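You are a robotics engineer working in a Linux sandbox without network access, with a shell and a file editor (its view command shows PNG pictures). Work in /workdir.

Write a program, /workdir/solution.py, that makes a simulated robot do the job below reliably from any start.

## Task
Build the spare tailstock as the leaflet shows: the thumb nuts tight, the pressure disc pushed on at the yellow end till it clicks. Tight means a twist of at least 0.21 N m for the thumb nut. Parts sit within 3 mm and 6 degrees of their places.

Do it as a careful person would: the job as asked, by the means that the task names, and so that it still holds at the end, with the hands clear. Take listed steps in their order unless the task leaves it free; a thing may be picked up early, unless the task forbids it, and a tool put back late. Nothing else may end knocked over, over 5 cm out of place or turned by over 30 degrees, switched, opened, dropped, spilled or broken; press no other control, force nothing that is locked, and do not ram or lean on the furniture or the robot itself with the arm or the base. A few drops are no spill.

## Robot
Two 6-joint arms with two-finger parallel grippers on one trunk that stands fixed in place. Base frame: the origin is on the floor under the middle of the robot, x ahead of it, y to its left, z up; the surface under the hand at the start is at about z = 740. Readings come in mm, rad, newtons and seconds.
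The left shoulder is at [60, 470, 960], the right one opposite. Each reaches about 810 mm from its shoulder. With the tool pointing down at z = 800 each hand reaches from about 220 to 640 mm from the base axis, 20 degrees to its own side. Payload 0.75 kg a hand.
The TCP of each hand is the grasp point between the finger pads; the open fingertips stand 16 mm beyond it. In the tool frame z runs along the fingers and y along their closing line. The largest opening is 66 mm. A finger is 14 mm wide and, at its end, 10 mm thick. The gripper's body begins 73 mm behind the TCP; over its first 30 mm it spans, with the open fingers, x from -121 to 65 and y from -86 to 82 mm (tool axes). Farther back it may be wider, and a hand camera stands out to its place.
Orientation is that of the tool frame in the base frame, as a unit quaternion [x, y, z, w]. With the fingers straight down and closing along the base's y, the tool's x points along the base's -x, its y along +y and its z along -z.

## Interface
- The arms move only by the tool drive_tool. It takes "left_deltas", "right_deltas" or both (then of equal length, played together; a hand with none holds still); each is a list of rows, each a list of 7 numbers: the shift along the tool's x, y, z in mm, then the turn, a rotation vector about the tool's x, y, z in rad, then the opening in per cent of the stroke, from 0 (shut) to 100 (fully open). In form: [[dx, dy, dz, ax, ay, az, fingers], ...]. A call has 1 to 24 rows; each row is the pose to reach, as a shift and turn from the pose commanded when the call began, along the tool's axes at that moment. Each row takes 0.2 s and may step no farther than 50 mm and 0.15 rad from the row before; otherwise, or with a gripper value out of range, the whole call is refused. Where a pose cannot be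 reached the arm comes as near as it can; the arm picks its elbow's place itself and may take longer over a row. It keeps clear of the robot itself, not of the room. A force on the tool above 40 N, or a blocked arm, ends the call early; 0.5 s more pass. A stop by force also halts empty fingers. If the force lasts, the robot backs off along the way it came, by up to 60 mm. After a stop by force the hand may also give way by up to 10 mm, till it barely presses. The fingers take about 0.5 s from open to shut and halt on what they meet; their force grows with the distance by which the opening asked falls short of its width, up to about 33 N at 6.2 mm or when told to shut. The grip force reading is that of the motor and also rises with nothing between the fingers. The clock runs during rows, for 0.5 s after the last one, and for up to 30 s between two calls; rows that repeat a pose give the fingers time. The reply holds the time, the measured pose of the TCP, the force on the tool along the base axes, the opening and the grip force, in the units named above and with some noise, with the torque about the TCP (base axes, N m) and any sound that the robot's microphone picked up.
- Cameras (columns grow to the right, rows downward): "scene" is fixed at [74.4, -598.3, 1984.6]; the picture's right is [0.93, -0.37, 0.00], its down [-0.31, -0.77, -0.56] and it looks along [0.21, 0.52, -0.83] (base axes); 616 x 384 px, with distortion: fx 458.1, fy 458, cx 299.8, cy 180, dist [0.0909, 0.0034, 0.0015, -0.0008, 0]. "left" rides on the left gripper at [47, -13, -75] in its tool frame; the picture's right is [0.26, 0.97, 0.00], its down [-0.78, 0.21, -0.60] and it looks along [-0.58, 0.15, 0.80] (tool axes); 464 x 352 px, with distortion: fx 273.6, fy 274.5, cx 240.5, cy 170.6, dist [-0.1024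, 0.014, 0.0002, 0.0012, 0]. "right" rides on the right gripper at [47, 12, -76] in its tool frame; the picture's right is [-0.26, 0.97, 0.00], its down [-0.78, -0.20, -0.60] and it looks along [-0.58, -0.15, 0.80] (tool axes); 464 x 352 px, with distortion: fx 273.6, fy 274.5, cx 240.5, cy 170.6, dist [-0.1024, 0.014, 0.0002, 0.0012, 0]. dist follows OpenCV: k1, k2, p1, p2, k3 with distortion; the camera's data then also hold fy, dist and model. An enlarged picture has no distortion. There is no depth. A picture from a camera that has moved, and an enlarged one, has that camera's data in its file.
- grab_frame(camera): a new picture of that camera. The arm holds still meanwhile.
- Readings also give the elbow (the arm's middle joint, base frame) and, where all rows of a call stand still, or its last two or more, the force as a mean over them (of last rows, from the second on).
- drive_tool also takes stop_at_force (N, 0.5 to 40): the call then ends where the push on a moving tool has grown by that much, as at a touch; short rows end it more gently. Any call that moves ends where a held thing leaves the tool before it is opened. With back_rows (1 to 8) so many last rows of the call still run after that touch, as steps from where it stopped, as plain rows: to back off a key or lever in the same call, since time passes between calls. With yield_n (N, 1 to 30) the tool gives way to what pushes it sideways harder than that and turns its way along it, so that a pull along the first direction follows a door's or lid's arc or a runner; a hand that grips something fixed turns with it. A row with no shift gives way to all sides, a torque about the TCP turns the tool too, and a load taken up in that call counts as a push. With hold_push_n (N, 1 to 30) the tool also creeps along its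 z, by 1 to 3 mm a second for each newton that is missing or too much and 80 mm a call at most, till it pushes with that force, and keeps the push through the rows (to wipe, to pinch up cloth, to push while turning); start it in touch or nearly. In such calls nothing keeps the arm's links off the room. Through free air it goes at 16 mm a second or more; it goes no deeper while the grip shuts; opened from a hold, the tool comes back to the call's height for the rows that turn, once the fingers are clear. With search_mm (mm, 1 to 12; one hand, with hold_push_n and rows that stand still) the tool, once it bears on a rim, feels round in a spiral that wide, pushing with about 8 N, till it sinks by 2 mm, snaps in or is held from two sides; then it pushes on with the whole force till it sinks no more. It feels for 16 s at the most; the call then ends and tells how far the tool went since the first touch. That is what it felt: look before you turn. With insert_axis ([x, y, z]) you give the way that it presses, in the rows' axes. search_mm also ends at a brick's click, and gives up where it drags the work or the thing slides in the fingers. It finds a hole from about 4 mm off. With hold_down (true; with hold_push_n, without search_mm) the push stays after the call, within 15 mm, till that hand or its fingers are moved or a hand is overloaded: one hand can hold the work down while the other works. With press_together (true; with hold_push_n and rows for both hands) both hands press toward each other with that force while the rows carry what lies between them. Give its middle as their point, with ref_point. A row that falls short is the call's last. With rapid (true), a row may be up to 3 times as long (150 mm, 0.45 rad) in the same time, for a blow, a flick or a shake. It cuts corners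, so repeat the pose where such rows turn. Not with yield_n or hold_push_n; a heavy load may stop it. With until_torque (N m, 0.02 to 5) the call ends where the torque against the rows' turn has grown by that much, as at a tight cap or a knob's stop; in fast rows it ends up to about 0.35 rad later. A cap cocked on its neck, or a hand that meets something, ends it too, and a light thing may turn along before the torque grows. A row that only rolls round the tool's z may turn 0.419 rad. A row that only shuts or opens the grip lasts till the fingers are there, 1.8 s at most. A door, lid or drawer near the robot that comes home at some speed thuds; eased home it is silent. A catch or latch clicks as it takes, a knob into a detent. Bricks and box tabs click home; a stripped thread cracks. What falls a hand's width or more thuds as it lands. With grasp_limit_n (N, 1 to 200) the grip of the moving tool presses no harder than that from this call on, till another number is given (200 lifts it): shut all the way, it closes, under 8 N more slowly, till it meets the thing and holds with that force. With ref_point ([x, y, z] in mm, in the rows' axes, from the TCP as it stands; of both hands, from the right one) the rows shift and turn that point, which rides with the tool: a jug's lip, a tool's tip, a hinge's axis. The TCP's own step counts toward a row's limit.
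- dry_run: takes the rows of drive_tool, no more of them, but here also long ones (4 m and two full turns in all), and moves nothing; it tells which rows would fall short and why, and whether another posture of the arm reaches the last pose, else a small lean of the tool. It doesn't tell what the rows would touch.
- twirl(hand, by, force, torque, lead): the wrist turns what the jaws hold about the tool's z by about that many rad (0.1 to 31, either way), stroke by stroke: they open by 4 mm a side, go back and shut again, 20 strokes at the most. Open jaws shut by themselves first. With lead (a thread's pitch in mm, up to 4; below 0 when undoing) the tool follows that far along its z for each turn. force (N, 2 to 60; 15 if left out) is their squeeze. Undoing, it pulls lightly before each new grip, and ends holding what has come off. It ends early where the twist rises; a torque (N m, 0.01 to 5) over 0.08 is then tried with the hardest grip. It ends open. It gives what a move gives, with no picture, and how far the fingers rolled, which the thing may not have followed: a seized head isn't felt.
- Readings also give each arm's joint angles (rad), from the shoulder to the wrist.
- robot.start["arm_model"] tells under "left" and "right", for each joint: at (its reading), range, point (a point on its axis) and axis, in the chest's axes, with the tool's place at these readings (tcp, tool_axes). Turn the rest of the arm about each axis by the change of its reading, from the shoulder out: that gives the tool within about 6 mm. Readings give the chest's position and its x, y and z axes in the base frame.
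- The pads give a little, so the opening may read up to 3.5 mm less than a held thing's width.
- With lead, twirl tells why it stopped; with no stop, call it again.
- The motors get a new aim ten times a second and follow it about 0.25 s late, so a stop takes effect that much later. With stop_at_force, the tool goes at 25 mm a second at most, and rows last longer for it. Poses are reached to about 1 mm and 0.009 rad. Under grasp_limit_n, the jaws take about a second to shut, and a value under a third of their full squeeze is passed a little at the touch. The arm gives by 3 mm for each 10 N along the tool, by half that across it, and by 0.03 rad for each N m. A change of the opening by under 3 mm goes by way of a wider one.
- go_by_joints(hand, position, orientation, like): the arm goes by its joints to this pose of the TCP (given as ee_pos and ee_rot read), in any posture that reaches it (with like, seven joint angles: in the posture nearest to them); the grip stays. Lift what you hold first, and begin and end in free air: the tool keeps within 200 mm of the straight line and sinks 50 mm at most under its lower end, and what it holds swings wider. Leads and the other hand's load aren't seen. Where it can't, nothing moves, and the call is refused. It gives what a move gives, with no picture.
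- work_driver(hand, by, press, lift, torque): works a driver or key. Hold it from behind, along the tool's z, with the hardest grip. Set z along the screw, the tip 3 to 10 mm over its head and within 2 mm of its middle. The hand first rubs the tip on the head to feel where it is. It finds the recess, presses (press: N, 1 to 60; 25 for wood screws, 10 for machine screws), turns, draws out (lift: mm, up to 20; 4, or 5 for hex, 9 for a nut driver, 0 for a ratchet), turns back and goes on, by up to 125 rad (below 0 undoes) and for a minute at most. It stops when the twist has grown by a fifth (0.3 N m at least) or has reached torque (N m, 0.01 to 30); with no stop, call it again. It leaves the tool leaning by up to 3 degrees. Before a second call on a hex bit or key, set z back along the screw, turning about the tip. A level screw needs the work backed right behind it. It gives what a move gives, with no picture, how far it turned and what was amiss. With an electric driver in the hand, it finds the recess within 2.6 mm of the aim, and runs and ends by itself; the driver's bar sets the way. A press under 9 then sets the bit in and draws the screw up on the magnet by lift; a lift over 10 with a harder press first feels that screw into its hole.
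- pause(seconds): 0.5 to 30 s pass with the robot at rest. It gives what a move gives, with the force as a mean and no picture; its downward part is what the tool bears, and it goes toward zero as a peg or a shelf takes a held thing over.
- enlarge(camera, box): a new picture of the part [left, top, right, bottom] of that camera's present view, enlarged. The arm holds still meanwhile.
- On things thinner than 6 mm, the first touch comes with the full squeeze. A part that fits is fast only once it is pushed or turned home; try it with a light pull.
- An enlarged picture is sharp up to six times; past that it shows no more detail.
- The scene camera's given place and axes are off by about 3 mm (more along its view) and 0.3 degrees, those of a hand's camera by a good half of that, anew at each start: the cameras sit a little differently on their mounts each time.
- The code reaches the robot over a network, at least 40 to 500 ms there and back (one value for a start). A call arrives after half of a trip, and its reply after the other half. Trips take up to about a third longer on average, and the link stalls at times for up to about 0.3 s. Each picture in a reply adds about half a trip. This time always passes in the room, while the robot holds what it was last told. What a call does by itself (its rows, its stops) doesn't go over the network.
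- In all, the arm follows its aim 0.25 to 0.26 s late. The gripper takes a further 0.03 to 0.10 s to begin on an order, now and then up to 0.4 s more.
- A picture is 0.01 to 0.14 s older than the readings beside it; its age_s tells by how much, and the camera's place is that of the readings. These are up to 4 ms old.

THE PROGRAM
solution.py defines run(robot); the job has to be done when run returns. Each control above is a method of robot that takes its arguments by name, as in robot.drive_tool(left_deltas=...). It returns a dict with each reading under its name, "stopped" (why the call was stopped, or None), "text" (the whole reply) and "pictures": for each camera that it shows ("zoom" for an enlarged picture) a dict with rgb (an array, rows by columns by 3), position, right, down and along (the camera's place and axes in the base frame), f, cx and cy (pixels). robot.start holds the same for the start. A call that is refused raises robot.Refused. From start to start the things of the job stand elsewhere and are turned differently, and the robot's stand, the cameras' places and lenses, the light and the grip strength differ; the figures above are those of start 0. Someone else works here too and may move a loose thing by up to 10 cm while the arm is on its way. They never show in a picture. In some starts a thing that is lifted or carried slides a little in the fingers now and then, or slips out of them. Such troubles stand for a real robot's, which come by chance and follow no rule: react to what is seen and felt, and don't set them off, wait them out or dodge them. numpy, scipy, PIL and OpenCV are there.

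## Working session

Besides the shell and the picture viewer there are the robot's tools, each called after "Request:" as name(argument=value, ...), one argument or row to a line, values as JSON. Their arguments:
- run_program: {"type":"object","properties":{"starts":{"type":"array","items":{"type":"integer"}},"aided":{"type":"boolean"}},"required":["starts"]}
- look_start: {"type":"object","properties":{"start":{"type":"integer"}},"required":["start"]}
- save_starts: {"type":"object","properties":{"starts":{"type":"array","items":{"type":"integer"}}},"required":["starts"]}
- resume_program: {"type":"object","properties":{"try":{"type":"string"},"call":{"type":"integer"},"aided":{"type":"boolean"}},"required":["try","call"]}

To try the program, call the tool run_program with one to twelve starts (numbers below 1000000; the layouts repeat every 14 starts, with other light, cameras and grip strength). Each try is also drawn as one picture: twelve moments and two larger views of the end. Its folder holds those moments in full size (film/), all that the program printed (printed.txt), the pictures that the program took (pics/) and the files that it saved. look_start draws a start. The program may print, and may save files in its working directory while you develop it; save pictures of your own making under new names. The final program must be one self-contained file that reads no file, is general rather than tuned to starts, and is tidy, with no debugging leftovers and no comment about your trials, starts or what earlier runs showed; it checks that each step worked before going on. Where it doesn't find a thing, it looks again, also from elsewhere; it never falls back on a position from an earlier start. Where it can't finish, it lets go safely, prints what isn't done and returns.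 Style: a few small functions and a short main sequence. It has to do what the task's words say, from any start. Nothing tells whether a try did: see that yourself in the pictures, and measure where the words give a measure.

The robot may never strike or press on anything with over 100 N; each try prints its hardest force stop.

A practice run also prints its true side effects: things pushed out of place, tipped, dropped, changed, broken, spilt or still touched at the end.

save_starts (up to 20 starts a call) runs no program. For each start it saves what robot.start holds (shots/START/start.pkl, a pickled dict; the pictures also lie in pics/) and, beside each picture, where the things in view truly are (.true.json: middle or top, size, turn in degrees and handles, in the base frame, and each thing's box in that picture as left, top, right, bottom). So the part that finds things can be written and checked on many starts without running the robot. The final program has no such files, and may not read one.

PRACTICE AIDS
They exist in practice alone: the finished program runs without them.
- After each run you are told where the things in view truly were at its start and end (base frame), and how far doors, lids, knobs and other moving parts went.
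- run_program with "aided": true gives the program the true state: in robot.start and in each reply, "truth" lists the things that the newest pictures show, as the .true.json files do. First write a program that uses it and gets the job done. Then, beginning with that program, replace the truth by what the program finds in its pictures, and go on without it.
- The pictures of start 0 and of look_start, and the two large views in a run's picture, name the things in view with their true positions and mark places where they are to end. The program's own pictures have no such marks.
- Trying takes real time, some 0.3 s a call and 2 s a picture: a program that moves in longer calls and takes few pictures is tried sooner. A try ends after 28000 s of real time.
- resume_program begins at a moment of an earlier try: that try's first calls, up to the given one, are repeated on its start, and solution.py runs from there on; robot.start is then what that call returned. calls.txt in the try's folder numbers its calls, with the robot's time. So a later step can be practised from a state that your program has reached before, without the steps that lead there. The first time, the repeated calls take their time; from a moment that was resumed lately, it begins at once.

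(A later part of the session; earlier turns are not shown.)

```bash
cd /workdir && grep "=====\|roll\|wind\|SEATED\|mounted" logs/037_start408.txt | awk '/===== 9/{f=1} f' | cut -c1-260 | head -60
```

```text
[403 1074s] ===== 9 a thumb nut real 1924 errors [-1.1 -0.2  0.6  2.1 -0.7  0.7] [-0.9 -0.2  0.2  1.6  1.7 -4.1]
[447 1214s]   mounted True [ 0.51 -0.65  8.73  0.29  0.72  0.05] tool [-0.88  0.01 39.43] q6 -0.30 w 25.9 F [-3.6, 2.5, 2.1] [-0.01, -0.2, -0.03]
[448 1218s]     roll -0.30->2.59 0.4 True nut z 8.7 tool [-1.15  0.67 -1.29] w 26.3 tq 0.03
[457 1236s]     roll -2.40->2.58 0.4 True nut z 8.4 tool [ 0.08  0.71 -0.92] w 26.3 tq 0.04
[464 1249s]     roll -2.40->2.58 0.4 True nut z 7.2 tool [-0.32 -0.14  2.48] w 26.4 tq 0.01
[471 1262s]     roll -2.40->2.59 0.4 True nut z 5.9 tool [-0.22  0.57  3.29] w 26.4 tq 0.00
[480 1280s]     roll -2.40->2.59 0.4 True nut z 4.8 tool [ 0.15 -0.05  2.1 ] w 26.5 tq 0.13
[487 1294s]     roll -2.40->2.59 0.4 True nut z 3.5 tool [-0.59  0.18  3.81] w 26.0 tq 0.03
[494 1307s]     roll -2.40->2.59 0.4 True nut z 2.4 tool [-0.48 -0.32  0.05] w 26.3 tq 0.04
[525 1346s]     wind False -2.20:0.08(27.2,1.4) -2.00:0.06(27.6,1.6) -1.80:0.08(27.6,1.6) -1.61:0.09(27.6,2.5) -1.41:0.06(27.3,2.6) -1.20:0.10(27.3,2.8) -1.00:0.07(26.8,2.9) -0.80:0.04(26.9,1.9) -0.60:0.07(26.2,1.8) -0.41:0.13(26.1,1.7) -0.21:0.13(26.1,1.8) -0
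[536 1361s]     wind True -2.20:0.03(27.5,0.9) -2.01:0.07(27.4,1.0) -1.82:0.23(27.4,1.4) -1.62:0.34(28.1,0.8) -1.54:0.41(28.2,0.8)
[538 1364s]   SEATED tighten True [ 0.51  0.17  0.38 -0.22  0.26 -0.01] tool [-6.37  6.94 78.85] q6 -1.50 w 35.6 F [12.3, -12.7, 2.5] [0.28, 0.15, -0.01]
[538 1364s] ===== 10 a thumb nut real 2280 errors [-1.1 -0.2  0.6  2.1 -0.7  0.6] [-0.9 -0.2  0.4  1.6  1.7 -4. ]
[585 1546s]   mounted True [ 0.18 -0.23  8.48  0.23 -0.33 -0.  ] tool [-0.28 -0.72 40.25] q6 -1.45 w 26.9 F [-6.3, 10.9, -0.4] [-0.03, -0.04, -0.05]
[586 1550s]     roll -1.45->2.59 0.4 True nut z 8.5 tool [ 0.35  0.16 -0.83] w 26.9 tq 0.02
[594 1566s]     roll -2.40->2.59 0.4 True nut z 7.7 tool [1.01 0.24 0.11] w 27.0 tq 0.02
[601 1580s]     roll -2.40->2.59 0.4 True nut z 6.5 tool [0.43 0.04 2.51] w 26.7 tq 0.06
[608 1593s]     roll -2.40->2.58 0.4 True nut z 6.7 tool [ 0.97 -0.36 -0.23] w 26.0 tq -0.00
[615 1607s]     roll -2.40->2.59 0.4 True nut z 4.5 tool [ 0.48 -0.98  1.73] w 26.0 tq -0.00
[622 1621s]     roll -2.40->2.59 0.4 True nut z 3.3 tool [ 0.31 -0.15  1.49] w 26.0 tq 0.07
[629 1635s]     roll -2.40->2.58 0.4 True nut z 2.3 tool [-0.07 -0.33 -0.63] w 26.2 tq 0.08
[657 1670s]     wind True -2.21:0.08(26.5,0.6) -2.01:0.09(26.5,0.3) -1.81:0.09(26.5,0.3) -1.61:0.11(26.2,0.3) -1.41:0.08(26.2,0.4) -1.21:0.07(26.2,0.3) -1.01:0.11(26.1,0.7) -0.81:0.12(26.2,0.7) -0.60:0.05(26.2,0.9) -0.41:0.04(26.2,0.7) -0.21:0.06(26.2,0.3) -0.
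[659 1674s]   SEATED tighten True [-0.03  0.09  1.03  0.15  0.21 -0.22] tool [ 0.53 -0.43 77.89] q6 1.78 w 35.2 F [10.8, -13.5, 1.6] [0.18, 0.21, 0.0]
[659 1674s] ===== 11 a thumb nut real 2676 errors [-1.1 -0.2  0.6  2.1 -0.7  0.6] [-0.9 -0.2  0.3  1.6  1.7 -4. ]
[681 1733s]   mounted True [ 0.75  0.44  6.72  0.62 -2.34 -0.43] tool [ 0.85  0.31 40.57] q6 -2.49 w 26.4 F [-9.6, -10.6, 0.1] [-0.3, 0.09, -0.13]
[682 1737s]     roll -2.49->2.58 0.4 True nut z 6.7 tool [-0.06  2.26  0.34] w 27.6 tq 0.02
[689 1751s]     roll -2.40->2.59 0.4 True nut z 6.2 tool [-0.31  0.32 -0.51] w 27.3 tq 0.01
[696 1766s]     roll -2.40->2.59 0.4 True nut z 5.6 tool [-0.53  0.3   1.27] w 27.3 tq 0.06
[703 1779s]     roll -2.40->2.59 0.4 True nut z 4.3 tool [-0.73  0.72  3.97] w 26.9 tq -0.03
[710 1792s]     roll -2.40->-1.49 0.4 False nut z 3.3 tool [  0.95   0.75 -10.18] w 27.2 tq -0.02
[712 1794s]     wind True -1.33:0.48(27.2,1.5)
[714 1797s]   SEATED tighten True [ 0.86  0.16  3.27  0.31 -2.66 -0.58] tool [-9.2  -4.38 84.76] q6 -1.31 w 35.0 F [3.2, 4.4, 0.5] [-0.27, 0.12, 0.0]
[714 1797s] ===== 12 a thumb nut real 2812 errors [-1.1 -0.2  0.6  2.1 -0.7  0.6] [-0.8 -0.2  0.2  1.5  1.8 -4. ]
[732 1832s]   mounted True [ 0.07  0.32  7.56 -0.26 -1.14  0.1 ] tool [-1.03  0.49 40.44] q6 -1.92 w 27.2 F [-1.8, -2.1, 4.3] [-0.14, 0.24, 0.01]
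[733 1836s]     roll -1.92->2.59 0.4 True nut z 7.6 tool [ 0.56 -1.61  0.75] w 27.3 tq 0.13
[740 1850s]     roll -2.40->2.58 0.4 True nut z 7.6 tool [ 0.08 -0.3  -0.04] w 26.9 tq 0.02
[747 1864s]     roll -2.40->2.58 0.4 True nut z 6.7 tool [-0.16 -0.98  0.98] w 27.1 tq 0.05
[754 1877s]     roll -2.40->2.59 0.4 True nut z 5.3 tool [ 0.76 -0.44 -0.26] w 27.0 tq 0.01
[761 1891s]     roll -2.40->2.58 0.4 True nut z 4.4 tool [ 0.89 -1.07  1.89] w 27.1 tq -0.01
[768 1905s]     roll -2.40->2.58 0.4 True nut z 3.2 tool [ 0.25 -0.44 -1.83] w 27.2 tq 0.06
[775 1919s]     roll -2.40->2.59 0.4 True nut z 2.3 tool [ 0.78 -0.44 -0.97] w 27.6 tq 0.02
[802 1954s]     wind True -2.21:0.07(27.3,1.9) -2.01:0.10(27.3,1.7) -1.81:0.05(27.3,1.6) -1.61:0.11(27.3,1.5) -1.41:0.05(27.3,2.0) -1.20:0.06(27.4,2.0) -1.01:0.10(27.4,2.4) -0.81:0.08(27.4,2.2) -0.61:0.11(27.4,1.3) -0.41:0.10(27.4,1.7) -0.20:0.04(27.4,1.7) 0.0
[804 1957s]   SEATED tighten True [ 0.14  0.47  1.14  0.24 -2.12 -0.14] tool [ 0.54 -0.8  79.09] q6 1.40 w 35.1 F [3.7, 6.0, 0.5] [-0.26, 0.11, 0.01]
[804 1957s] ===== 13 the pressure disc real 3037 errors [-1.1 -0.2  0.6  2.1 -0.7  0.6] [-0.8 -0.2  0.2  1.6  1.8 -4. ]
[825 2000s]   mounted True [-0.4  -3.95  0.34  2.58  0.38  0.38] tool [ -0.21 -10.81   8.63] q6 2.33 w 55.0 F [-5.8, -6.0, -4.3] [0.08, -0.16, 0.02]
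[830 2008s]   SEATED leave True [-0.42  0.97 -0.8   1.03  0.51 -0.04] tool [ 0.39 -3.2  55.18] q6 2.35 w 63.9 F [-3.6, -3.7, -2.9] [0.1, -0.21, 0.01]
[830 2008s]   SEATED press True [-0.42  0.97 -0.8   1.03  0.51 -0.04] tool [ 0.39 -3.2  55.18] q6 2.35 w 63.9 F [-3.6, -3.7, -2.9] [0.1, -0.21, 0.01]
```

```bash
cd /workdir && grep "=====\|SLIPPED\|thud\|\] search\|taken False\|mounted False\|NUDGE\|SEATED.*False" logs/037_start410.txt | awk '/===== 9/{f=1} f' | cut -c1-170 | head -50; grep -c "confirm" logs/037_start410.txt
```

```text
[282 642s] ===== 9 a thumb nut real 1178 errors [ 0.2 -0.2  0.1 -1.6 -1.1  1.5] [-1.1 -0.8  1.1  2.3  0.  -2. ]
[410 842s] ===== 10 a thumb nut real 1471 errors [ 0.2 -0.1  0.2 -1.6 -1.1  1.3] [-1.1 -0.9  1.2  2.3 -0.  -2. ]
[531 1027s] ===== 11 a thumb nut real 1716 errors [ 0.1 -0.1  0.2 -1.6 -1.1  1.3] [-1.1 -0.9  1.3  2.3 -0.  -2.1]
[556 1094s] TEXT drive_tool ['heard: thud']
[556 1094s] SLIPPED nut from [309.  71. 802.] at [335.  74. 846.] w 0.0 rows 35
[571 1138s] search [335.  74. 740.] [('nut', (array([237., -81., 754.]), 0.0))]
[724 1439s] ===== 12 a thumb nut real 2384 errors [ 0.1 -0.2  0.2 -1.6 -1.1  1.2] [-1.1 -0.9  1.2  2.2 -0.  -2. ]
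[779 1696s] search [237. -81. 754.] [('nut', None)]
[828 1922s] search [237. -81. 754.] [('nut', None)]
[857 2057s] search [237. -81. 754.] [('nut', (array([407., 132., 841.]), 0.4))]
[866 2104s] search [407. 132. 841.] [('nut', (array([526., 230., 751.]), 0.5))]
[875 2175s] search [526. 230. 751.] [('nut', (array([602., 125., 756.]), -0.2))]
[936 2441s] search [602. 125. 756.] [('nut', None)]
[997 2698s] search [602. 125. 756.] [('nut', None)]
[1057 2954s] search [602. 125. 756.] [('nut', None)]
[1076 3052s] search [602. 125. 756.] [('nut', (array([269.,  56., 758.]), -0.3))]
[1095 3157s] search [269.  56. 758.] [('nut', (array([602., 126., 759.]), -0.1))]
[1111 3253s] search [602. 126. 759.] [('nut', (array([523., 268., 755.]), 0.3))]
[1124 3330s] search [523. 268. 755.] [('nut', (array([238., 391., 753.]), 0.1))]
[1167 3529s] search [238. 391. 753.] [('nut', None)]
[1170 3547s] search [238. 391. 753.] [('nut', (array([235., 524., 752.]), 0.3))]
[1215 3756s] search [235. 524. 752.] [('nut', None)]
[1254 3930s] search [235. 524. 752.] [('nut', None)]
[1302 4128s] search [235. 524. 752.] [('nut', None)]
[1313 4177s] search [235. 524. 752.] [('nut', (array([238., 458., 751.]), -0.1))]
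[1358 4377s] search [238. 458. 751.] [('nut', None)]
[1378 4460s] search [238. 458. 751.] [('nut', (array([598., 138., 765.]), 0.5))]
[1438 4734s] search [598. 138. 765.] [('nut', None)]
[1497 4971s] search [598. 138. 765.] [('nut', None)]
[1559 5231s] search [598. 138. 765.] [('nut', None)]
[1597 5412s] search [598. 138. 765.] [('nut', (array([277., -85., 757.]), 0.3))]
[1662 5675s] search [270. -23. 752.] [('nut', None)]
[1725 5927s] search [270. -23. 752.] [('nut', None)]
[1736 5982s] search [270. -23. 752.] [('nut', (array([242., 225., 757.]), -0.2))]
[1742 6020s] search [242. 225. 757.] [('nut', (array([235., 369., 752.]), 0.3))]
[1768 6154s] search [235. 369. 752.] [('nut', (array([275., -93., 759.]), 0.3))]
[1808 6331s] search [275. -93. 759.] [('nut', (array([238., 445., 752.]), -0.1))]
[1815 6371s] search [238. 445. 752.] [('nut', (array([268., 283., 756.]), 0.3))]
[1825 6415s] search [268. 283. 756.] [('nut', (array([236., 470., 751.]), 0.1))]
[1871 6608s] search [236. 470. 751.] [('nut', None)]
[1874 6622s] search [236. 470. 751.] [('nut', (array([239., 520., 752.]), 0.3))]
[1891 6696s] search [239. 520. 752.] [('nut', (array([500., 285., 750.]), -0.9))]
130
```

```bash
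cd /workdir; wc -l src/*.py; cat src/h_job.py
```

```text
  165 src/a_geom.py
  169 src/b_parts.py
  280 src/c_sight.py
  298 src/d_arm.py
   93 src/e_bench.py
  245 src/f_find.py
  209 src/g_plan.py
  394 src/h_job.py
 1853 total


# ------------------------------------------------------------------ looking with the hands

MIDDLE = np.array([420, 50, TABLE])


def look(arm, thing=None):
    arm.view = arm.camera.look(thing)
    return arm.view


def viewpoint(arm, target, heading=0.0, distance=170):
    """The easiest tool pose with this heading from which the hand's camera has a good view of the target."""
    offset = pose((60, -15 * arm.sign, -distance))
    tools = np.array([arm.raised(pointing(arm, target, heading, lean) @ offset) for lean in np.arange(0, 1, 0.1)])
    return tools[strain(arm, tools).argmin()]


def calibrate(bench, arm):
    """Learn the errors of the arm's joints and camera from a few looks at its fingers and at the plate."""
    good = 0
    for heading in (0, 0.9, -0.9, 0.4, -0.4, 0):
        arm.travel(viewpoint(arm, bench.plate.centre, heading))
        view = look(arm)
        bench.fit(view, arm)
        good += bench.fit(view, bench.plate).share > 0.45
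        if good == 3:
            return
    raise Trouble(f"the {arm.side} hand's camera does not find the plate")


def inspect(bench, arm, thing):
    """Find a part anew from close by: it may have been moved, or lie otherwise than it seemed from afar."""
    picture, middle, hints = arm.camera.picture(), thing.centre[:2], []
    for other in bench.lying(thing.kind):
        if norm(other.centre[:2] - middle) < 42:
            hints.append((0.6, other.pose, other.odd))
            other.local = None
    view = View(picture, arm.camera)
    found = find(bench, from_above([picture], arm.camera, middle - 160, middle + 160), thing.kind, view, hints)
    for other in bench.known():
        if other not in found and not other.parent and norm(other.centre[:2] - middle) < 70 + other.kind.radius:
            bench.fit(view, other)
    return found


def search(bench, kinds, near, heading=0.0):
    """Look for missing things with the hands' cameras, from a place outward, and last with the fixed camera."""
    spots = box((330, 540), range(-440, 551, 198), [TABLE])
    for spot in [near, *sorted(spots, key=lambda spot: norm(spot - near))]:
        if not bench.missing(*kinds):
            return
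        arm = bench.nearer_arm(spot)
        arm.opening = 100
        arm.travel(viewpoint(arm, spot, heading, 250))
        picture = arm.camera.picture()
        view, top = View(picture, arm.camera), from_above([picture], arm.camera, spot[:2] - 190, spot[:2] + 190)
        for thing in bench.known():
            if not thing.parent and norm(thing.centre - spot) < 150 + thing.kind.radius:
                bench.fit(view, thing)
        for kind in kinds:
            find(bench, top, kind, view)
    if bench.missing(*kinds):
        survey(bench)


def find_again(bench, things, near):
    """Forget where these parts were and search for them, lying anyhow."""
    for thing in things:
        thing.local = thing.parent = None
        bench.upset.add(thing.kind)
    search(bench, [thing.kind for thing in things[:1]], near * [1, 1, 0] + TABLE * Z)


# ------------------------------------------------------------------ picking up

def nudge(bench, thing):
    """Push a part that no grip suits a little way, so that it comes to lie otherwise."""
    push = best_push(bench, thing)
    if push:
        _, arm, start, end = push
        arm.opening, bench.decoys = 0, []
        if arm.travel(backed(start, 30)) and arm.line(start, step=8):
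            arm.line(end, step=5, learn=False)
        arm.line(backed(arm.pose, 45), step=12)


def approach(bench, seat):
    """Bring a hand over the handiest part for a seat, and make sure how that part lies."""
    seen, last, spot, bench.decoys = [], np.eye(4), bench.plate.centre, []
    for _ in range(20):
        for heading in (0.8, -0.8, 0):
            if not bench.lying(seat.kind):
                bench.upset.add(seat.kind)
                seen, bench.decoys = [], bench.decoys if heading else []
                search(bench, [seat.kind], spot, heading)
        if not bench.lying(seat.kind):
            break
        move = best_move(bench, seat)
        arm, spot, hover = move.arm, move.thing.centre, backed(move.thing.pose @ move.pick, 58)
        hover = shifted(hover, min(0.4 * seat.kind.radius, 25) * hover[:3, 0] * [1, 1, 0])
        off = twist(inv(last) @ hover)
        if move.cost > NEVER and move.thing in seen:
            bench.decoys.append(spot)
            if bench.letdowns(spot) > 1:
                nudge(bench, move.thing)
            find_again(bench, [move.thing], spot)
            seen = []
            continue
        if move.cost > NEVER:
            arm = bench.nearer_arm(spot)
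            hover = viewpoint(arm, spot)
        elif move.thing in seen and not arm.parked and norm(off[:3]) < 25 and norm(off[3:]) < 0.4:
            return move
        arm.opening = min(100 * (move.grip.width + 22) / STROKE, 100)
        arm.travel(hover)
        seen, last = inspect(bench, arm, move.thing), hover
        if not seen:
            bench.decoys.append(spot)
            search(bench, [seat.kind], spot)
    raise Trouble('found no part for it that can be picked up')


def grasp(bench, move):
    """Close the fingers on the part; tells whether they hold it."""
    arm, thing, grip = move.arm, move.thing, move.grip
    arm.opening = min(100 * (grip.width + 11) / STROKE, 100)
    arm.line(backed(thing.pose @ move.pick, 24))
    if not bench.measure(look(arm, thing), thing, flat(0.8, 0.015)):
        bench.measure(arm.view, thing, loose(0.6, 0.03))
        return False
    move.origin, tool = thing.pose, thing.pose @ move.pick
    arm.settle(backed(tool, 14), unit((tool - backed(tool, 14))[:3, 3]), 1.8)
    if norm(arm.centre - backed(tool, 14)[:3, 3]) > 7:
        return False
    arm.line(tool, step=6, learn=False)
    arm.grip(0)
    if not -4.5 < arm.width - grip.width < 2.5:
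        release(arm, grip.width)
        return False
    off = twist(pose(-grip.pad) @ inv(arm.pose) @ thing.pose @ move.start @ grip.pose @ pose(grip.pad))
    local = pose(grip.pad) @ untwist(off * [1, 0, 1, 0, 1, 0]) @ pose(-grip.pad) @ inv(grip.pose) @ inv(move.start)
    arm.held = thing.put(local, [0.5, 0.25, 0.5, 0.008, 0.01, 0.008], arm)
    return True


def lift(bench, arm):
    if burden(arm.q, arm.mass) > EASY_BURDEN + 30 and not over_plate(bench, arm.held):
        arm.follow(heave(bench, arm), learn=False)
    else:
        arm.line(shifted(arm.pose, 30 * Z), step=8)


def release(arm, width):
    """Open the fingers and draw back."""
    arm.held = None
    arm.grip(width + 8)
    arm.line(backed(arm.pose, 45), step=12)


def still_held(bench, arm):
    """Measure in the last view how the part sits in the hand, since it may slide."""
    return bench.measure(arm.view, arm.held, np.array([1, 0.03, 1, 0.001, 0.03, 0.001]))


# ------------------------------------------------------------------ putting in place

TWIST = 0.33


def seat_pose(bench, seat):
    """Where a part belongs, given how the parts that it has to suit sit on the plate."""
    errors = [seat_error(bench, below, below.thing) for below in seat.on]
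    x, y, _, _, _, yaw = np.mean(errors, 0) * [0.6, 0.9, 0, 0, 0, 0.9] if errors else np.zeros(6)
    place = seat.pose[:3, 3]
    return bench.plate.pose @ pose(place + [x, y, 0], Z * yaw * (len(errors) == 1)) @ pose(-place) @ seat.pose


def seat_error(bench, seat, thing):
    """How far a part is shifted and turned from its seat, in the plate's axes."""
    T = inv(bench.plate.pose) @ thing.pose @ thing.kind.symmetries
    nearest = T[np.sum(T[:, :3, :3] * seat.pose[:3, :3], (1, 2)).argmax()]
    return np.r_[(nearest - seat.pose)[:3, 3], twist(nearest @ inv(seat.pose))[3:]]


def in_seat(bench, seat, thing, within):
    error = seat_error(bench, seat, thing)
    return error[:3] @ seat.way < within and norm(np.cross(error[:3], seat.way)) < seat.play and norm(error[3:]) < 0.25


def sight(bench, arm, seat):
    """Look from the hand and measure the plate, the parts that a seat depends on and the hand's load."""
    found = bench.measure(look(arm), bench.plate, np.full(6, 0.0007), arm)
    for below in seat.on:
        bench.fit(arm.view, below.thing)
    return (not arm.held or still_held(bench, arm)) and found


def mount(bench, move, seat):
    """Carry the held part to its seat and slide it on; tells whether it got there."""
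    arm, thing, way = move.arm, move.thing, bench.plate.pose[:3, :3] @ seat.way

    def tool(out):
        return shifted(seat_pose(bench, seat) @ move.end, way * out) @ inv(thing.pose) @ arm.pose

    def miss():
        return (thing.pose - seat_pose(bench, seat))[:3, 3]

    def short():
        return miss() @ way

    def passes(entry):
        """Bear on past an entry; where no try brings the part deeper, the eye may be what is a little off."""
        nonlocal home
        aside, step = np.zeros(3), 4 if entry > 3 else 7
        arm.line(tool(entry - 6), step=step, learn=False)
        for radius in seat.tries:
            if not max(entry - 2.5, home) < short() < entry + 10:
                break
            if radius:
                arm.sweep(tool(entry - 6), way, radius)
            else:
                aside -= (miss() - way * short()).clip(-2.5, 2.5) / 2
                arm.line(*(shifted(tool(entry + out), aside) for out in (6, 2.5)), step=4, learn=False)
            arm.line(shifted(tool(entry - 6), aside), step=step, learn=False)
            home = min(home + 0.4 * (short() < seat.home + 3), seat.home + 1.2, seat.entries[-1] - 0.7)
        return short() < max(entry - 2.5, home)

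    arm.clicked, home = False, seat.home
    for attempt in range(3):
        if attempt == 0 or arm.adrift:
            arm.travel(tool(seat.entries[0] + 35))
            sight(bench, arm, seat)
        if arm.line(tool(seat.entries[0] + 14 + 6 * attempt), step=6) and (sight(bench, arm, seat) or attempt == 2):
            arm.settle(tool(seat.entries[0] + 4), -way, 1.0)
            if all(map(passes, (*seat.entries, seat.home))):
                sight(bench, arm, seat)
                if in_seat(bench, seat, thing, home):
                    return True
            for _ in range(3):
                if arm.line(shifted(arm.pose, way * (seat.entries[0] + 10 - short())), step=6, learn=False):
                    break
    seat.failed.append(arm)
    return False


def set_down(bench, move, place):
    """Stand the held part on the bench, for another grip or the other hand."""
    arm, thing = move.arm, move.thing

    def tool(out):
        return shifted(place, Z * out) @ inv(thing.pose) @ arm.pose

    arm.travel(tool(20))
    look(arm, thing)
    still_held(bench, arm)
    arm.line(tool(8), step=6)
    arm.line(tool(-2), step=3, learn=False)
    thing.put(shifted(place, (thing.pose - place)[:3, 3] * [1, 1, 0]), flat(2, 0.03))
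    release(arm, move.grip.width)


def deliver(bench, move, seat):
    """Take the held part where the move says, unless it is on its seat already; tells whether it is there."""
    if in_seat(bench, seat, move.thing, seat.home + 1):
        return True
    lift(bench, move.arm)
    if move.relay is None and mount(bench, move, seat):
        return True
    set_down(bench, move, move.origin if move.relay is None else move.relay @ move.end)
    return False


def let_sit(bench, arm):
    """From now on the part in the hand belongs to the tailstock."""
    arm.held.put(inv(bench.plate.pose) @ arm.held.pose, loose(0.5, 0.01), bench.plate)
    arm.held = None


def leave(bench, move, seat):
    """Let go of a mounted part; tells whether it sits in its place."""
    let_sit(bench, move.arm)
    release(move.arm, move.grip.width)
    sight(bench, move.arm, seat)
    return bench.measure(move.arm.view, move.thing, loose(0.5, 0.01)) and in_seat(bench, seat, move.thing, 3.3)


def wind(arm):
    """Roll on in short steps, as far as the wrist goes; tells whether the twist rose to that of a tight nut."""
    for _ in range(30):
        if arm.q[5] > 2.5 or not arm.roll(0.2, 0.11) or arm.width < 22:
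            break
        if arm.torque > TWIST:
            arm.roll(max(TWIST + 0.1 - arm.torque, 0), 0.11)
            return True
    return False


def tighten(bench, move, seat):
    """Turn a nut down its stud, stroke by stroke and slowly at the end; tells whether it took the twist."""
    arm, nut, tight = move.arm, move.thing, False
    back = arm.pose @ turned(Z, -2.4 - arm.q[5])
    let_sit(bench, arm)
    for _ in range(16):
        height = seat_error(bench, seat, nut)[2]
        if height > 2.2:
            arm.roll(2.6 - arm.q[5], 0.4, until_torque=TWIST)
        tight, empty = wind(arm) and height < 4, arm.width < 22
        if tight:
            break
        arm.grip(move.grip.width + 8)
        if arm.adrift:
            arm.regain_command()
        arm.roll(-2.4 - arm.q[5], 0.4)
        sight(bench, arm, seat)
        if not bench.measure(arm.view, nut, np.array([0.1, 0.1, 1.5, 0.001, 0.001, 0])) and empty:
            break
        tool = shifted(back, apply(nut.pose, 23.5 * Z) - apply(back, 8 * Z))
        arm.line(shifted(tool, 7 * Z))
        arm.settle(tool, -Z, 1.5)
        arm.grip(0)
    release(arm, move.grip.width)
    return tight


def press(bench, move, seat):
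    """Push the disc along the spindle till it clicks, with a new grip if it jams; tells whether it clicked."""
    arm, way = move.arm, bench.plate.pose[:3, :3] @ seat.way
    move.pick = move.start @ move.grip.pose
    for attempt in range(4):
        if attempt and not grasp(bench, move):
            continue
        home = shifted(arm.pose, way * ((seat_pose(bench, seat) - move.thing.pose)[:3, 3] @ way))
        for depth in (3, 6, 9, 12, 15):
            if arm.clicked or not arm.line(shifted(home, -depth * way), step=2, learn=False):
                break
        leave(bench, move, seat)
        if arm.clicked or not in_seat(bench, seat, move.thing, seat.entries[0]):
            break
        arm.regain_command()
    return arm.clicked


def carry_out(bench, move, seat):
    """Make one move; tells whether the seat is filled."""
    fasten = tighten if seat in NUTS else press if seat is END else leave
    if not grasp(bench, move):
        bench.mishaps.append(move.origin @ move.pick)
    elif deliver(bench, move, seat):
        if fasten(bench, move, seat):
            return True
        move.thing.put(move.thing.pose, loose(2, 0.03)).odd = True
        bench.upset.add(seat.kind)
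    elif move.relay is None and seat.kind in bench.upset:
        find_again(bench, bench.lying(seat.kind), seat_pose(bench, seat)[:3, 3])
    return False


def fill(bench, seat):
    """Bring a part to a seat and make it fast."""
    for _ in range(16):
        move = approach(bench, seat)
        try:
            if carry_out(bench, move, seat):
                seat.thing = move.thing
                return
        except Slipped:
            move.arm.held = None
            find_again(bench, [move.thing], move.arm.centre)
    raise Trouble('it does not go into its place')


def prepare(bench):
    survey(bench)
    search(bench, [PLATE], MIDDLE)
    if bench.missing(PLATE):
        raise Trouble('the plate was not found')
    for arm in bench.arms[::-1]:
        calibrate(bench, arm)
    search(bench, KINDS, MIDDLE)


def run(robot):
    bench = Bench(robot)
    try:
        prepare(bench)
        for seat in SEATS:
            fill(bench, seat)
    except (Trouble, robot.Refused) as trouble:
        print(f'Stopped: {trouble}. Not done:', ', '.join(seat.name for seat in SEATS if not seat.thing))
    for arm in bench.arms:
        if not arm.parked:
            arm.park()
```

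```bash
cd /workdir; cat src/g_plan.py
```

```text
# ------------------------------------------------------------------ choosing grips

NEVER, BY_LUCK, RELAY, BRINK = 1e3, 35, 2.0, 75


@lru_cache
def grips(kind):
    """The ways to hold a kind: the tool's poses in its frame, with widths and costs."""
    found = []
    for (point, depth, closing, width, cost), pitch in product(kind.holds, np.arange(0, FULL, HALF / 36)):
        T = pose(point) @ turned(np.cross(closing, Y), HALF / 2) @ turned(Y, pitch) @ pose(-depth * Z)
        if hand(width + 3, True).clearance(apply(inv(T), kind.cloud)).min() > 0.5:
            found.append(SimpleNamespace(pose=T, pad=depth * Z, width=width, cost=cost))
    return found


def askew(arm, tools, grip):
    """Tool poses, rolled a little about the pads where they are out of reach, and by how much.

    A part that is gripped so turns with the pads as they close.
    """
    outward = np.sum(unit(tools[:, :3, 3] - arm.shoulder) * tools[:, :3, 1], 1)
    excess = np.maximum(solve(arm.shoulder, tools)[1] - FULL_REACH + 12, 0)
    rolls = np.clip(-excess * outward / (WRIST * outward ** 2 + 5), -0.22, 0.22)
    turns = np.tile(np.eye(4), (len(rolls), 1, 1))
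    turns[:, :3, :3] = Rotation.from_rotvec(rolls[:, None] * X).as_matrix()
    return tools @ (pose(grip.pad) @ turns @ pose(-grip.pad)), abs(rolls)


def strain(arm, tools, width=STROKE, mass=0):
    """How awkward each of these tool poses is for the arm, going by its joints, the bench and the leaflet."""
    costs, fair = np.full(tools.shape[:-2], NEVER), tools[..., 2, 2] < -0.35
    tools = tools[fair]
    q, reach = solve(arm.shoulder, tools)
    beyond = np.c_[LIMITS[0] - q + arm.error, q - arm.error - LIMITS[1], abs(q[:, 3]) - 1.9].max(1)
    x, height = (tools[:, row, :3] @ hand(width, True).corners.T + tools[:, row, 3:] for row in (0, 2))
    height -= TABLE
    behind = (x - 0.35 * height).max(1) - np.maximum(590, tools[:, 0, 3] + 20)
    cost = 3 * (1 + tools[:, 2, 2]) + (np.maximum(reach - 550, 0) / 45) ** 2 + np.maximum(behind, 0) / 20
    cost += 2 * np.maximum(beyond + 0.2, 0) + 0.1 * np.maximum(20 - height[:, hand(width, True).corners[:, 2] < -30].min(1), 0)
    cost += (np.maximum(burden(q, mass) - EASY_BURDEN + 30, 0) / 45) ** 2
    costs[fair] = np.where((reach > FULL_REACH - 2) | (beyond > 0) | (height.min(1) < 1.5), NEVER, cost)
    return costs


def gap(cloud, tool, width):
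    """The least distance from the hand at this pose to other things, less a margin round the palm."""
    near = apply(inv(tool), cloud)
    spans = np.where(near[:, 2:] < -48, [145, 105, 220], [45, 45 + width / 2, 48])
    near = np.vstack([near[(abs(near) < spans).all(1)], 99 * Z])
    return (hand(width, True).clearance(near) - 8 * ramp(near[:, 2], -25, -65)).min()


def backed(tool, distance):
    """A tool pose, drawn back between upward and along the fingers, so that they pass a part between them."""
    return tool @ pose(distance * unit(unit(tool[2, :3] * [1, 0, 1]) - Z))


def relay_poses(cloud, kind, front):
    """Poses in which a part can be set down for a while, at roomy places that suit both arms."""
    free = np.ones((800, 1400), np.uint8)
    free[tuple((cloud[:, :2] + [0, 700]).clip(0, [799, 1399]).astype(int).T)] = 0
    room = cv2.distanceTransform(cv2.erode(free, np.ones((9, 9))), cv2.DIST_L2, 3)
    room[:front + 15] = 0
    spots = box(np.arange(260, 561, 10), np.arange(-330, 331, 10), [0])
    for lie, span in kind.rests:
        for heading in np.arange(0, span + 0.01, HALF / 6):
            footprint = apply(turned(Z, heading) @ lie, kind.cloud[::len(kind.cloud) // 80]) + 700 * Y
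            least = room[tuple(np.int32(spots[:, None] + footprint)[..., :2].T)].min(0)
            merit = np.minimum(least, 36) - (abs(spots[:, 1]) + spots[:, 0]) / 8 - NEVER * (least < 8)
            merit += np.minimum(spots[:, 0] - front, BRINK) / 3
            for _ in range(5 if span else 8):
                if merit.max() > -NEVER / 2:
                    yield pose(spots[merit.argmax()], Z * heading) @ lie
                    merit[norm(spots - spots[merit.argmax()]) < 80] = -NEVER


def cheapest_route(costs, crowding):
    """The cheapest legs from station 0 to station 1; costs go by station, holder and symmetry.

    The crowding, which is slow to work out, is added only to the entries that are about to be used.
    At a high price a route may end early, since a part that is set down may topple into a better lie.
    """
    checked = costs >= NEVER

    def choose(ends):
        while True:
            holder = costs[ends].min(2).sum(0).argmin()
            entries = [(end, holder, costs[end, holder].argmin()) for end in ends]
            if all(checked[entry] for entry in entries):
                return holder
            for entry in entries:
                costs[entry] += 0 if checked[entry] else crowding(*entry)
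                checked[entry] = True

    while True:
        best, before = costs.min(2), checked.sum()
        lengths = np.array([(row + best).min(1) + RELAY for row in best])
        lengths[1, 2:] = lengths[1, 2:].clip(0, BY_LUCK)
        total, ahead = dijkstra(lengths, indices=1, return_predecessors=True)
        legs, here = [], 0
        while here != 1:
            legs.append((here, ahead[here], choose([here, ahead[here]])))
            here = ahead[here]
        if total[0] > NEVER or checked.sum() == before:
            return total[0], legs


def plan(bench, thing, seat, relays, odd_grips):
    """The first leg of the easiest way to bring a part to its seat, directly or by setting it down in between."""
    kind, cloud = thing.kind, bench.cloud(but=thing)
    spare = relay_poses(cloud, kind, bench.front) if relays else []
    stations = np.array([thing.pose, bench.plate.pose @ seat.pose, *spare])
    poses, tree = stations[:, None] @ kind.symmetries, KDTree(cloud)
    holders = [(arm, grip) for arm, grip in product(bench.arms, grips(kind)) if odd_grips or grip.cost < 3]
    entry = pose(seat.way * (seat.entries[0] + 5)) @ poses[1]

    def effort(arm, grip, tools):
        return strain(arm, tools, grip.width + 10, MASS[kind]) + grip.cost / 2

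    costs = np.stack([effort(arm, grip, poses @ grip.pose) for arm, grip in holders], 1)
    costs[2:] += np.maximum(bench.front + BRINK - stations[2:, 0, 3], 0)[:, None, None] / 30
    picks = [askew(arm, poses[0] @ grip.pose, grip) for arm, grip in holders]
    for h, ((arm, grip), (tools, rolls)) in enumerate(zip(holders, picks)):
        costs[0, h] = effort(arm, grip, tools) + 13 * rolls
        costs[0, h] += 0.6 if arm.parked else 0.15 * norm((tools - arm.pose)[:, :3, :3], (1, 2))
        costs[0, h] += sum(3 * (norm((tools - T)[:, :3] / [1, 1, 1, 50], (1, 2)) < 0.8) for T in bench.mishaps)
        costs[1, h] = np.maximum(costs[1, h], effort(arm, grip, entry @ grip.pose))
        (q, reach), lean = solve(arm.shoulder, entry @ grip.pose), 1 + (entry @ grip.pose)[:, 2, 2]
        costs[1, h] += (np.maximum(reach - 570, 0) / 15) ** 2 + 3 * seat.failed.count(arm)
        if seat in UPPER_SHELLS:
            costs[1, h] += 15 * lean + np.maximum(reach - 545, 0) / 30
        if seat in NUTS:
            costs[1, h] += 120 * lean + 0.1 * abs(q[:, 5] + 2)

    def crowding(station, holder, symmetry):
        grip = holders[holder][1]
        tool = poses[station, symmetry] @ grip.pose if station else picks[holder][0][symmetry]
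        width = min(grip.width + (6 if station else 10), STROKE)
        near = cloud[tree.query_ball_point(apply(tool, -95 * Z), 150)]
        room = min(gap(near, backed(tool, out), width) for out in (0, 20, 40, 60))
        return NEVER if room < -2 else (max(8 - room, 0) / 6) ** 3

    total, legs = cheapest_route(costs, crowding)
    _, stop, holder = legs[0]
    start, end = costs[0, holder].argmin(), costs[stop, holder].argmin()
    return SimpleNamespace(cost=total, thing=thing, arm=holders[holder][0], grip=holders[holder][1], legs=len(legs),
                           pick=inv(thing.pose) @ picks[holder][0][start], start=kind.symmetries[start],
                           end=kind.symmetries[end] @ inv(kind.symmetries[start]),
                           origin=thing.pose, relay=stations[stop] if stop != 1 else None)


def over_plate(bench, thing):
    return (abs(apply(inv(bench.plate.pose) @ thing.pose, thing.kind.samples)[:, :2]) < [74, 94]).all(1).any()


def best_move(bench, seat):
    """The easiest next move toward filling a seat, with a part that lies in the way if there is one.

    Detours and odd grips are thought of only where they may pay.
    """
    things = [thing for thing in bench.lying(seat.kind) if over_plate(bench, thing)] or bench.lying(seat.kind)
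    for relays, odd_grips, good in ((False, False, 2 * RELAY + 1.7), (True, False, 14), (True, True, np.inf)):
        move = min((plan(bench, thing, seat, relays, odd_grips) for thing in things), key=lambda move: move.cost)
        if move.cost < good:
            return move


def pointing(arm, target, heading, lean):
    """A tool pose at the target that points down, but leans away from the arm's shoulder."""
    x, y, _ = target - arm.shoulder
    return pose(target, Z * np.arctan2(y, x)) @ turned(Y, -lean) @ turned(Z, heading) @ DOWN


def best_push(bench, thing):
    """The easiest of many pushes with shut fingers that move a part toward free room: (cost, arm, start, end)."""
    own, cloud, pushes = apply(thing.pose, thing.kind.cloud), bench.cloud(but=thing), []
    tree, near = KDTree(cloud), cloud[norm(cloud - thing.centre) < 300]
    for point, arm in product(RANDOM.choice(own, 400), bench.arms):
        bearing, heading, lean = RANDOM.uniform(0, [FULL, FULL, 0.6])
        way = turned(Z, bearing)[:3, 0]
        start, end = (pointing(arm, point + reach * way, heading, lean) @ pose(-9 * Z) for reach in (-18, 32))
        cost = strain(arm, np.array([start, end]), 0).max() + abs(np.cross(point - thing.centre, way)[2]) / 10
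        if cost < NEVER and min(gap(own, start, 0), *(gap(near, T, 0) for T in (backed(start, 30), start, end))) > 3:
            room = np.mean([tree.query(own[::9] + reach * way)[0].clip(0, 20) for reach in (12, 25)])
            brink = max(bench.front + BRINK + 50 - thing.centre[0], 0) * max(-way[0], 0)
            pushes.append((cost - 2 * room + brink, arm, start, end))
    return min(pushes, key=lambda push: push[0], default=None)


def heave(bench, arm):
    """A path of the joints that spares the shoulder: the elbow lifts the load and the wrist swings it inward."""
    cloud, kind, local = bench.cloud(but=arm.held), arm.held.kind, inv(arm.pose) @ arm.held.pose
    waist, lean, bend, roll, _, spin = arm.q
    ends = RANDOM.uniform([waist - 0.3, lean, KINK + 0.18, -0.8, 1, roll + spin - 0.9],
                          [waist + 0.3, lean, max(bend - 0.2, KINK + 0.2), 0.8, 2.1, roll + spin + 0.9], (3000, 6))
    costs = np.maximum(burden(ends, arm.mass), EASY_BURDEN) / 15 + norm(ends - arm.q)
    shares = np.linspace(0, 1, 21)[1:, None] ** [2, 1, 0.8, 2, 2, 2]

    def roomy(q):
        tool = link_frames(arm.shoulder, q + arm.error)[-1]
        near = apply(inv(tool @ local), cloud[norm(cloud - tool[:3, 3]) < kind.radius + 50])
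        return (min(kind.bottom(tool @ local) - TABLE, kind.clearance(np.vstack([near, 999 * Z])).min()) > 10
                and gap(cloud, tool, round(arm.width)) > 6)

    paths = [arm.q + (end - arm.q) * shares for end in ends.clip(*LIMITS)[costs.argsort()[:900]]]
    return next((path for path in paths if all(map(roomy, path[:3:-2]))), paths[0][:6])
```

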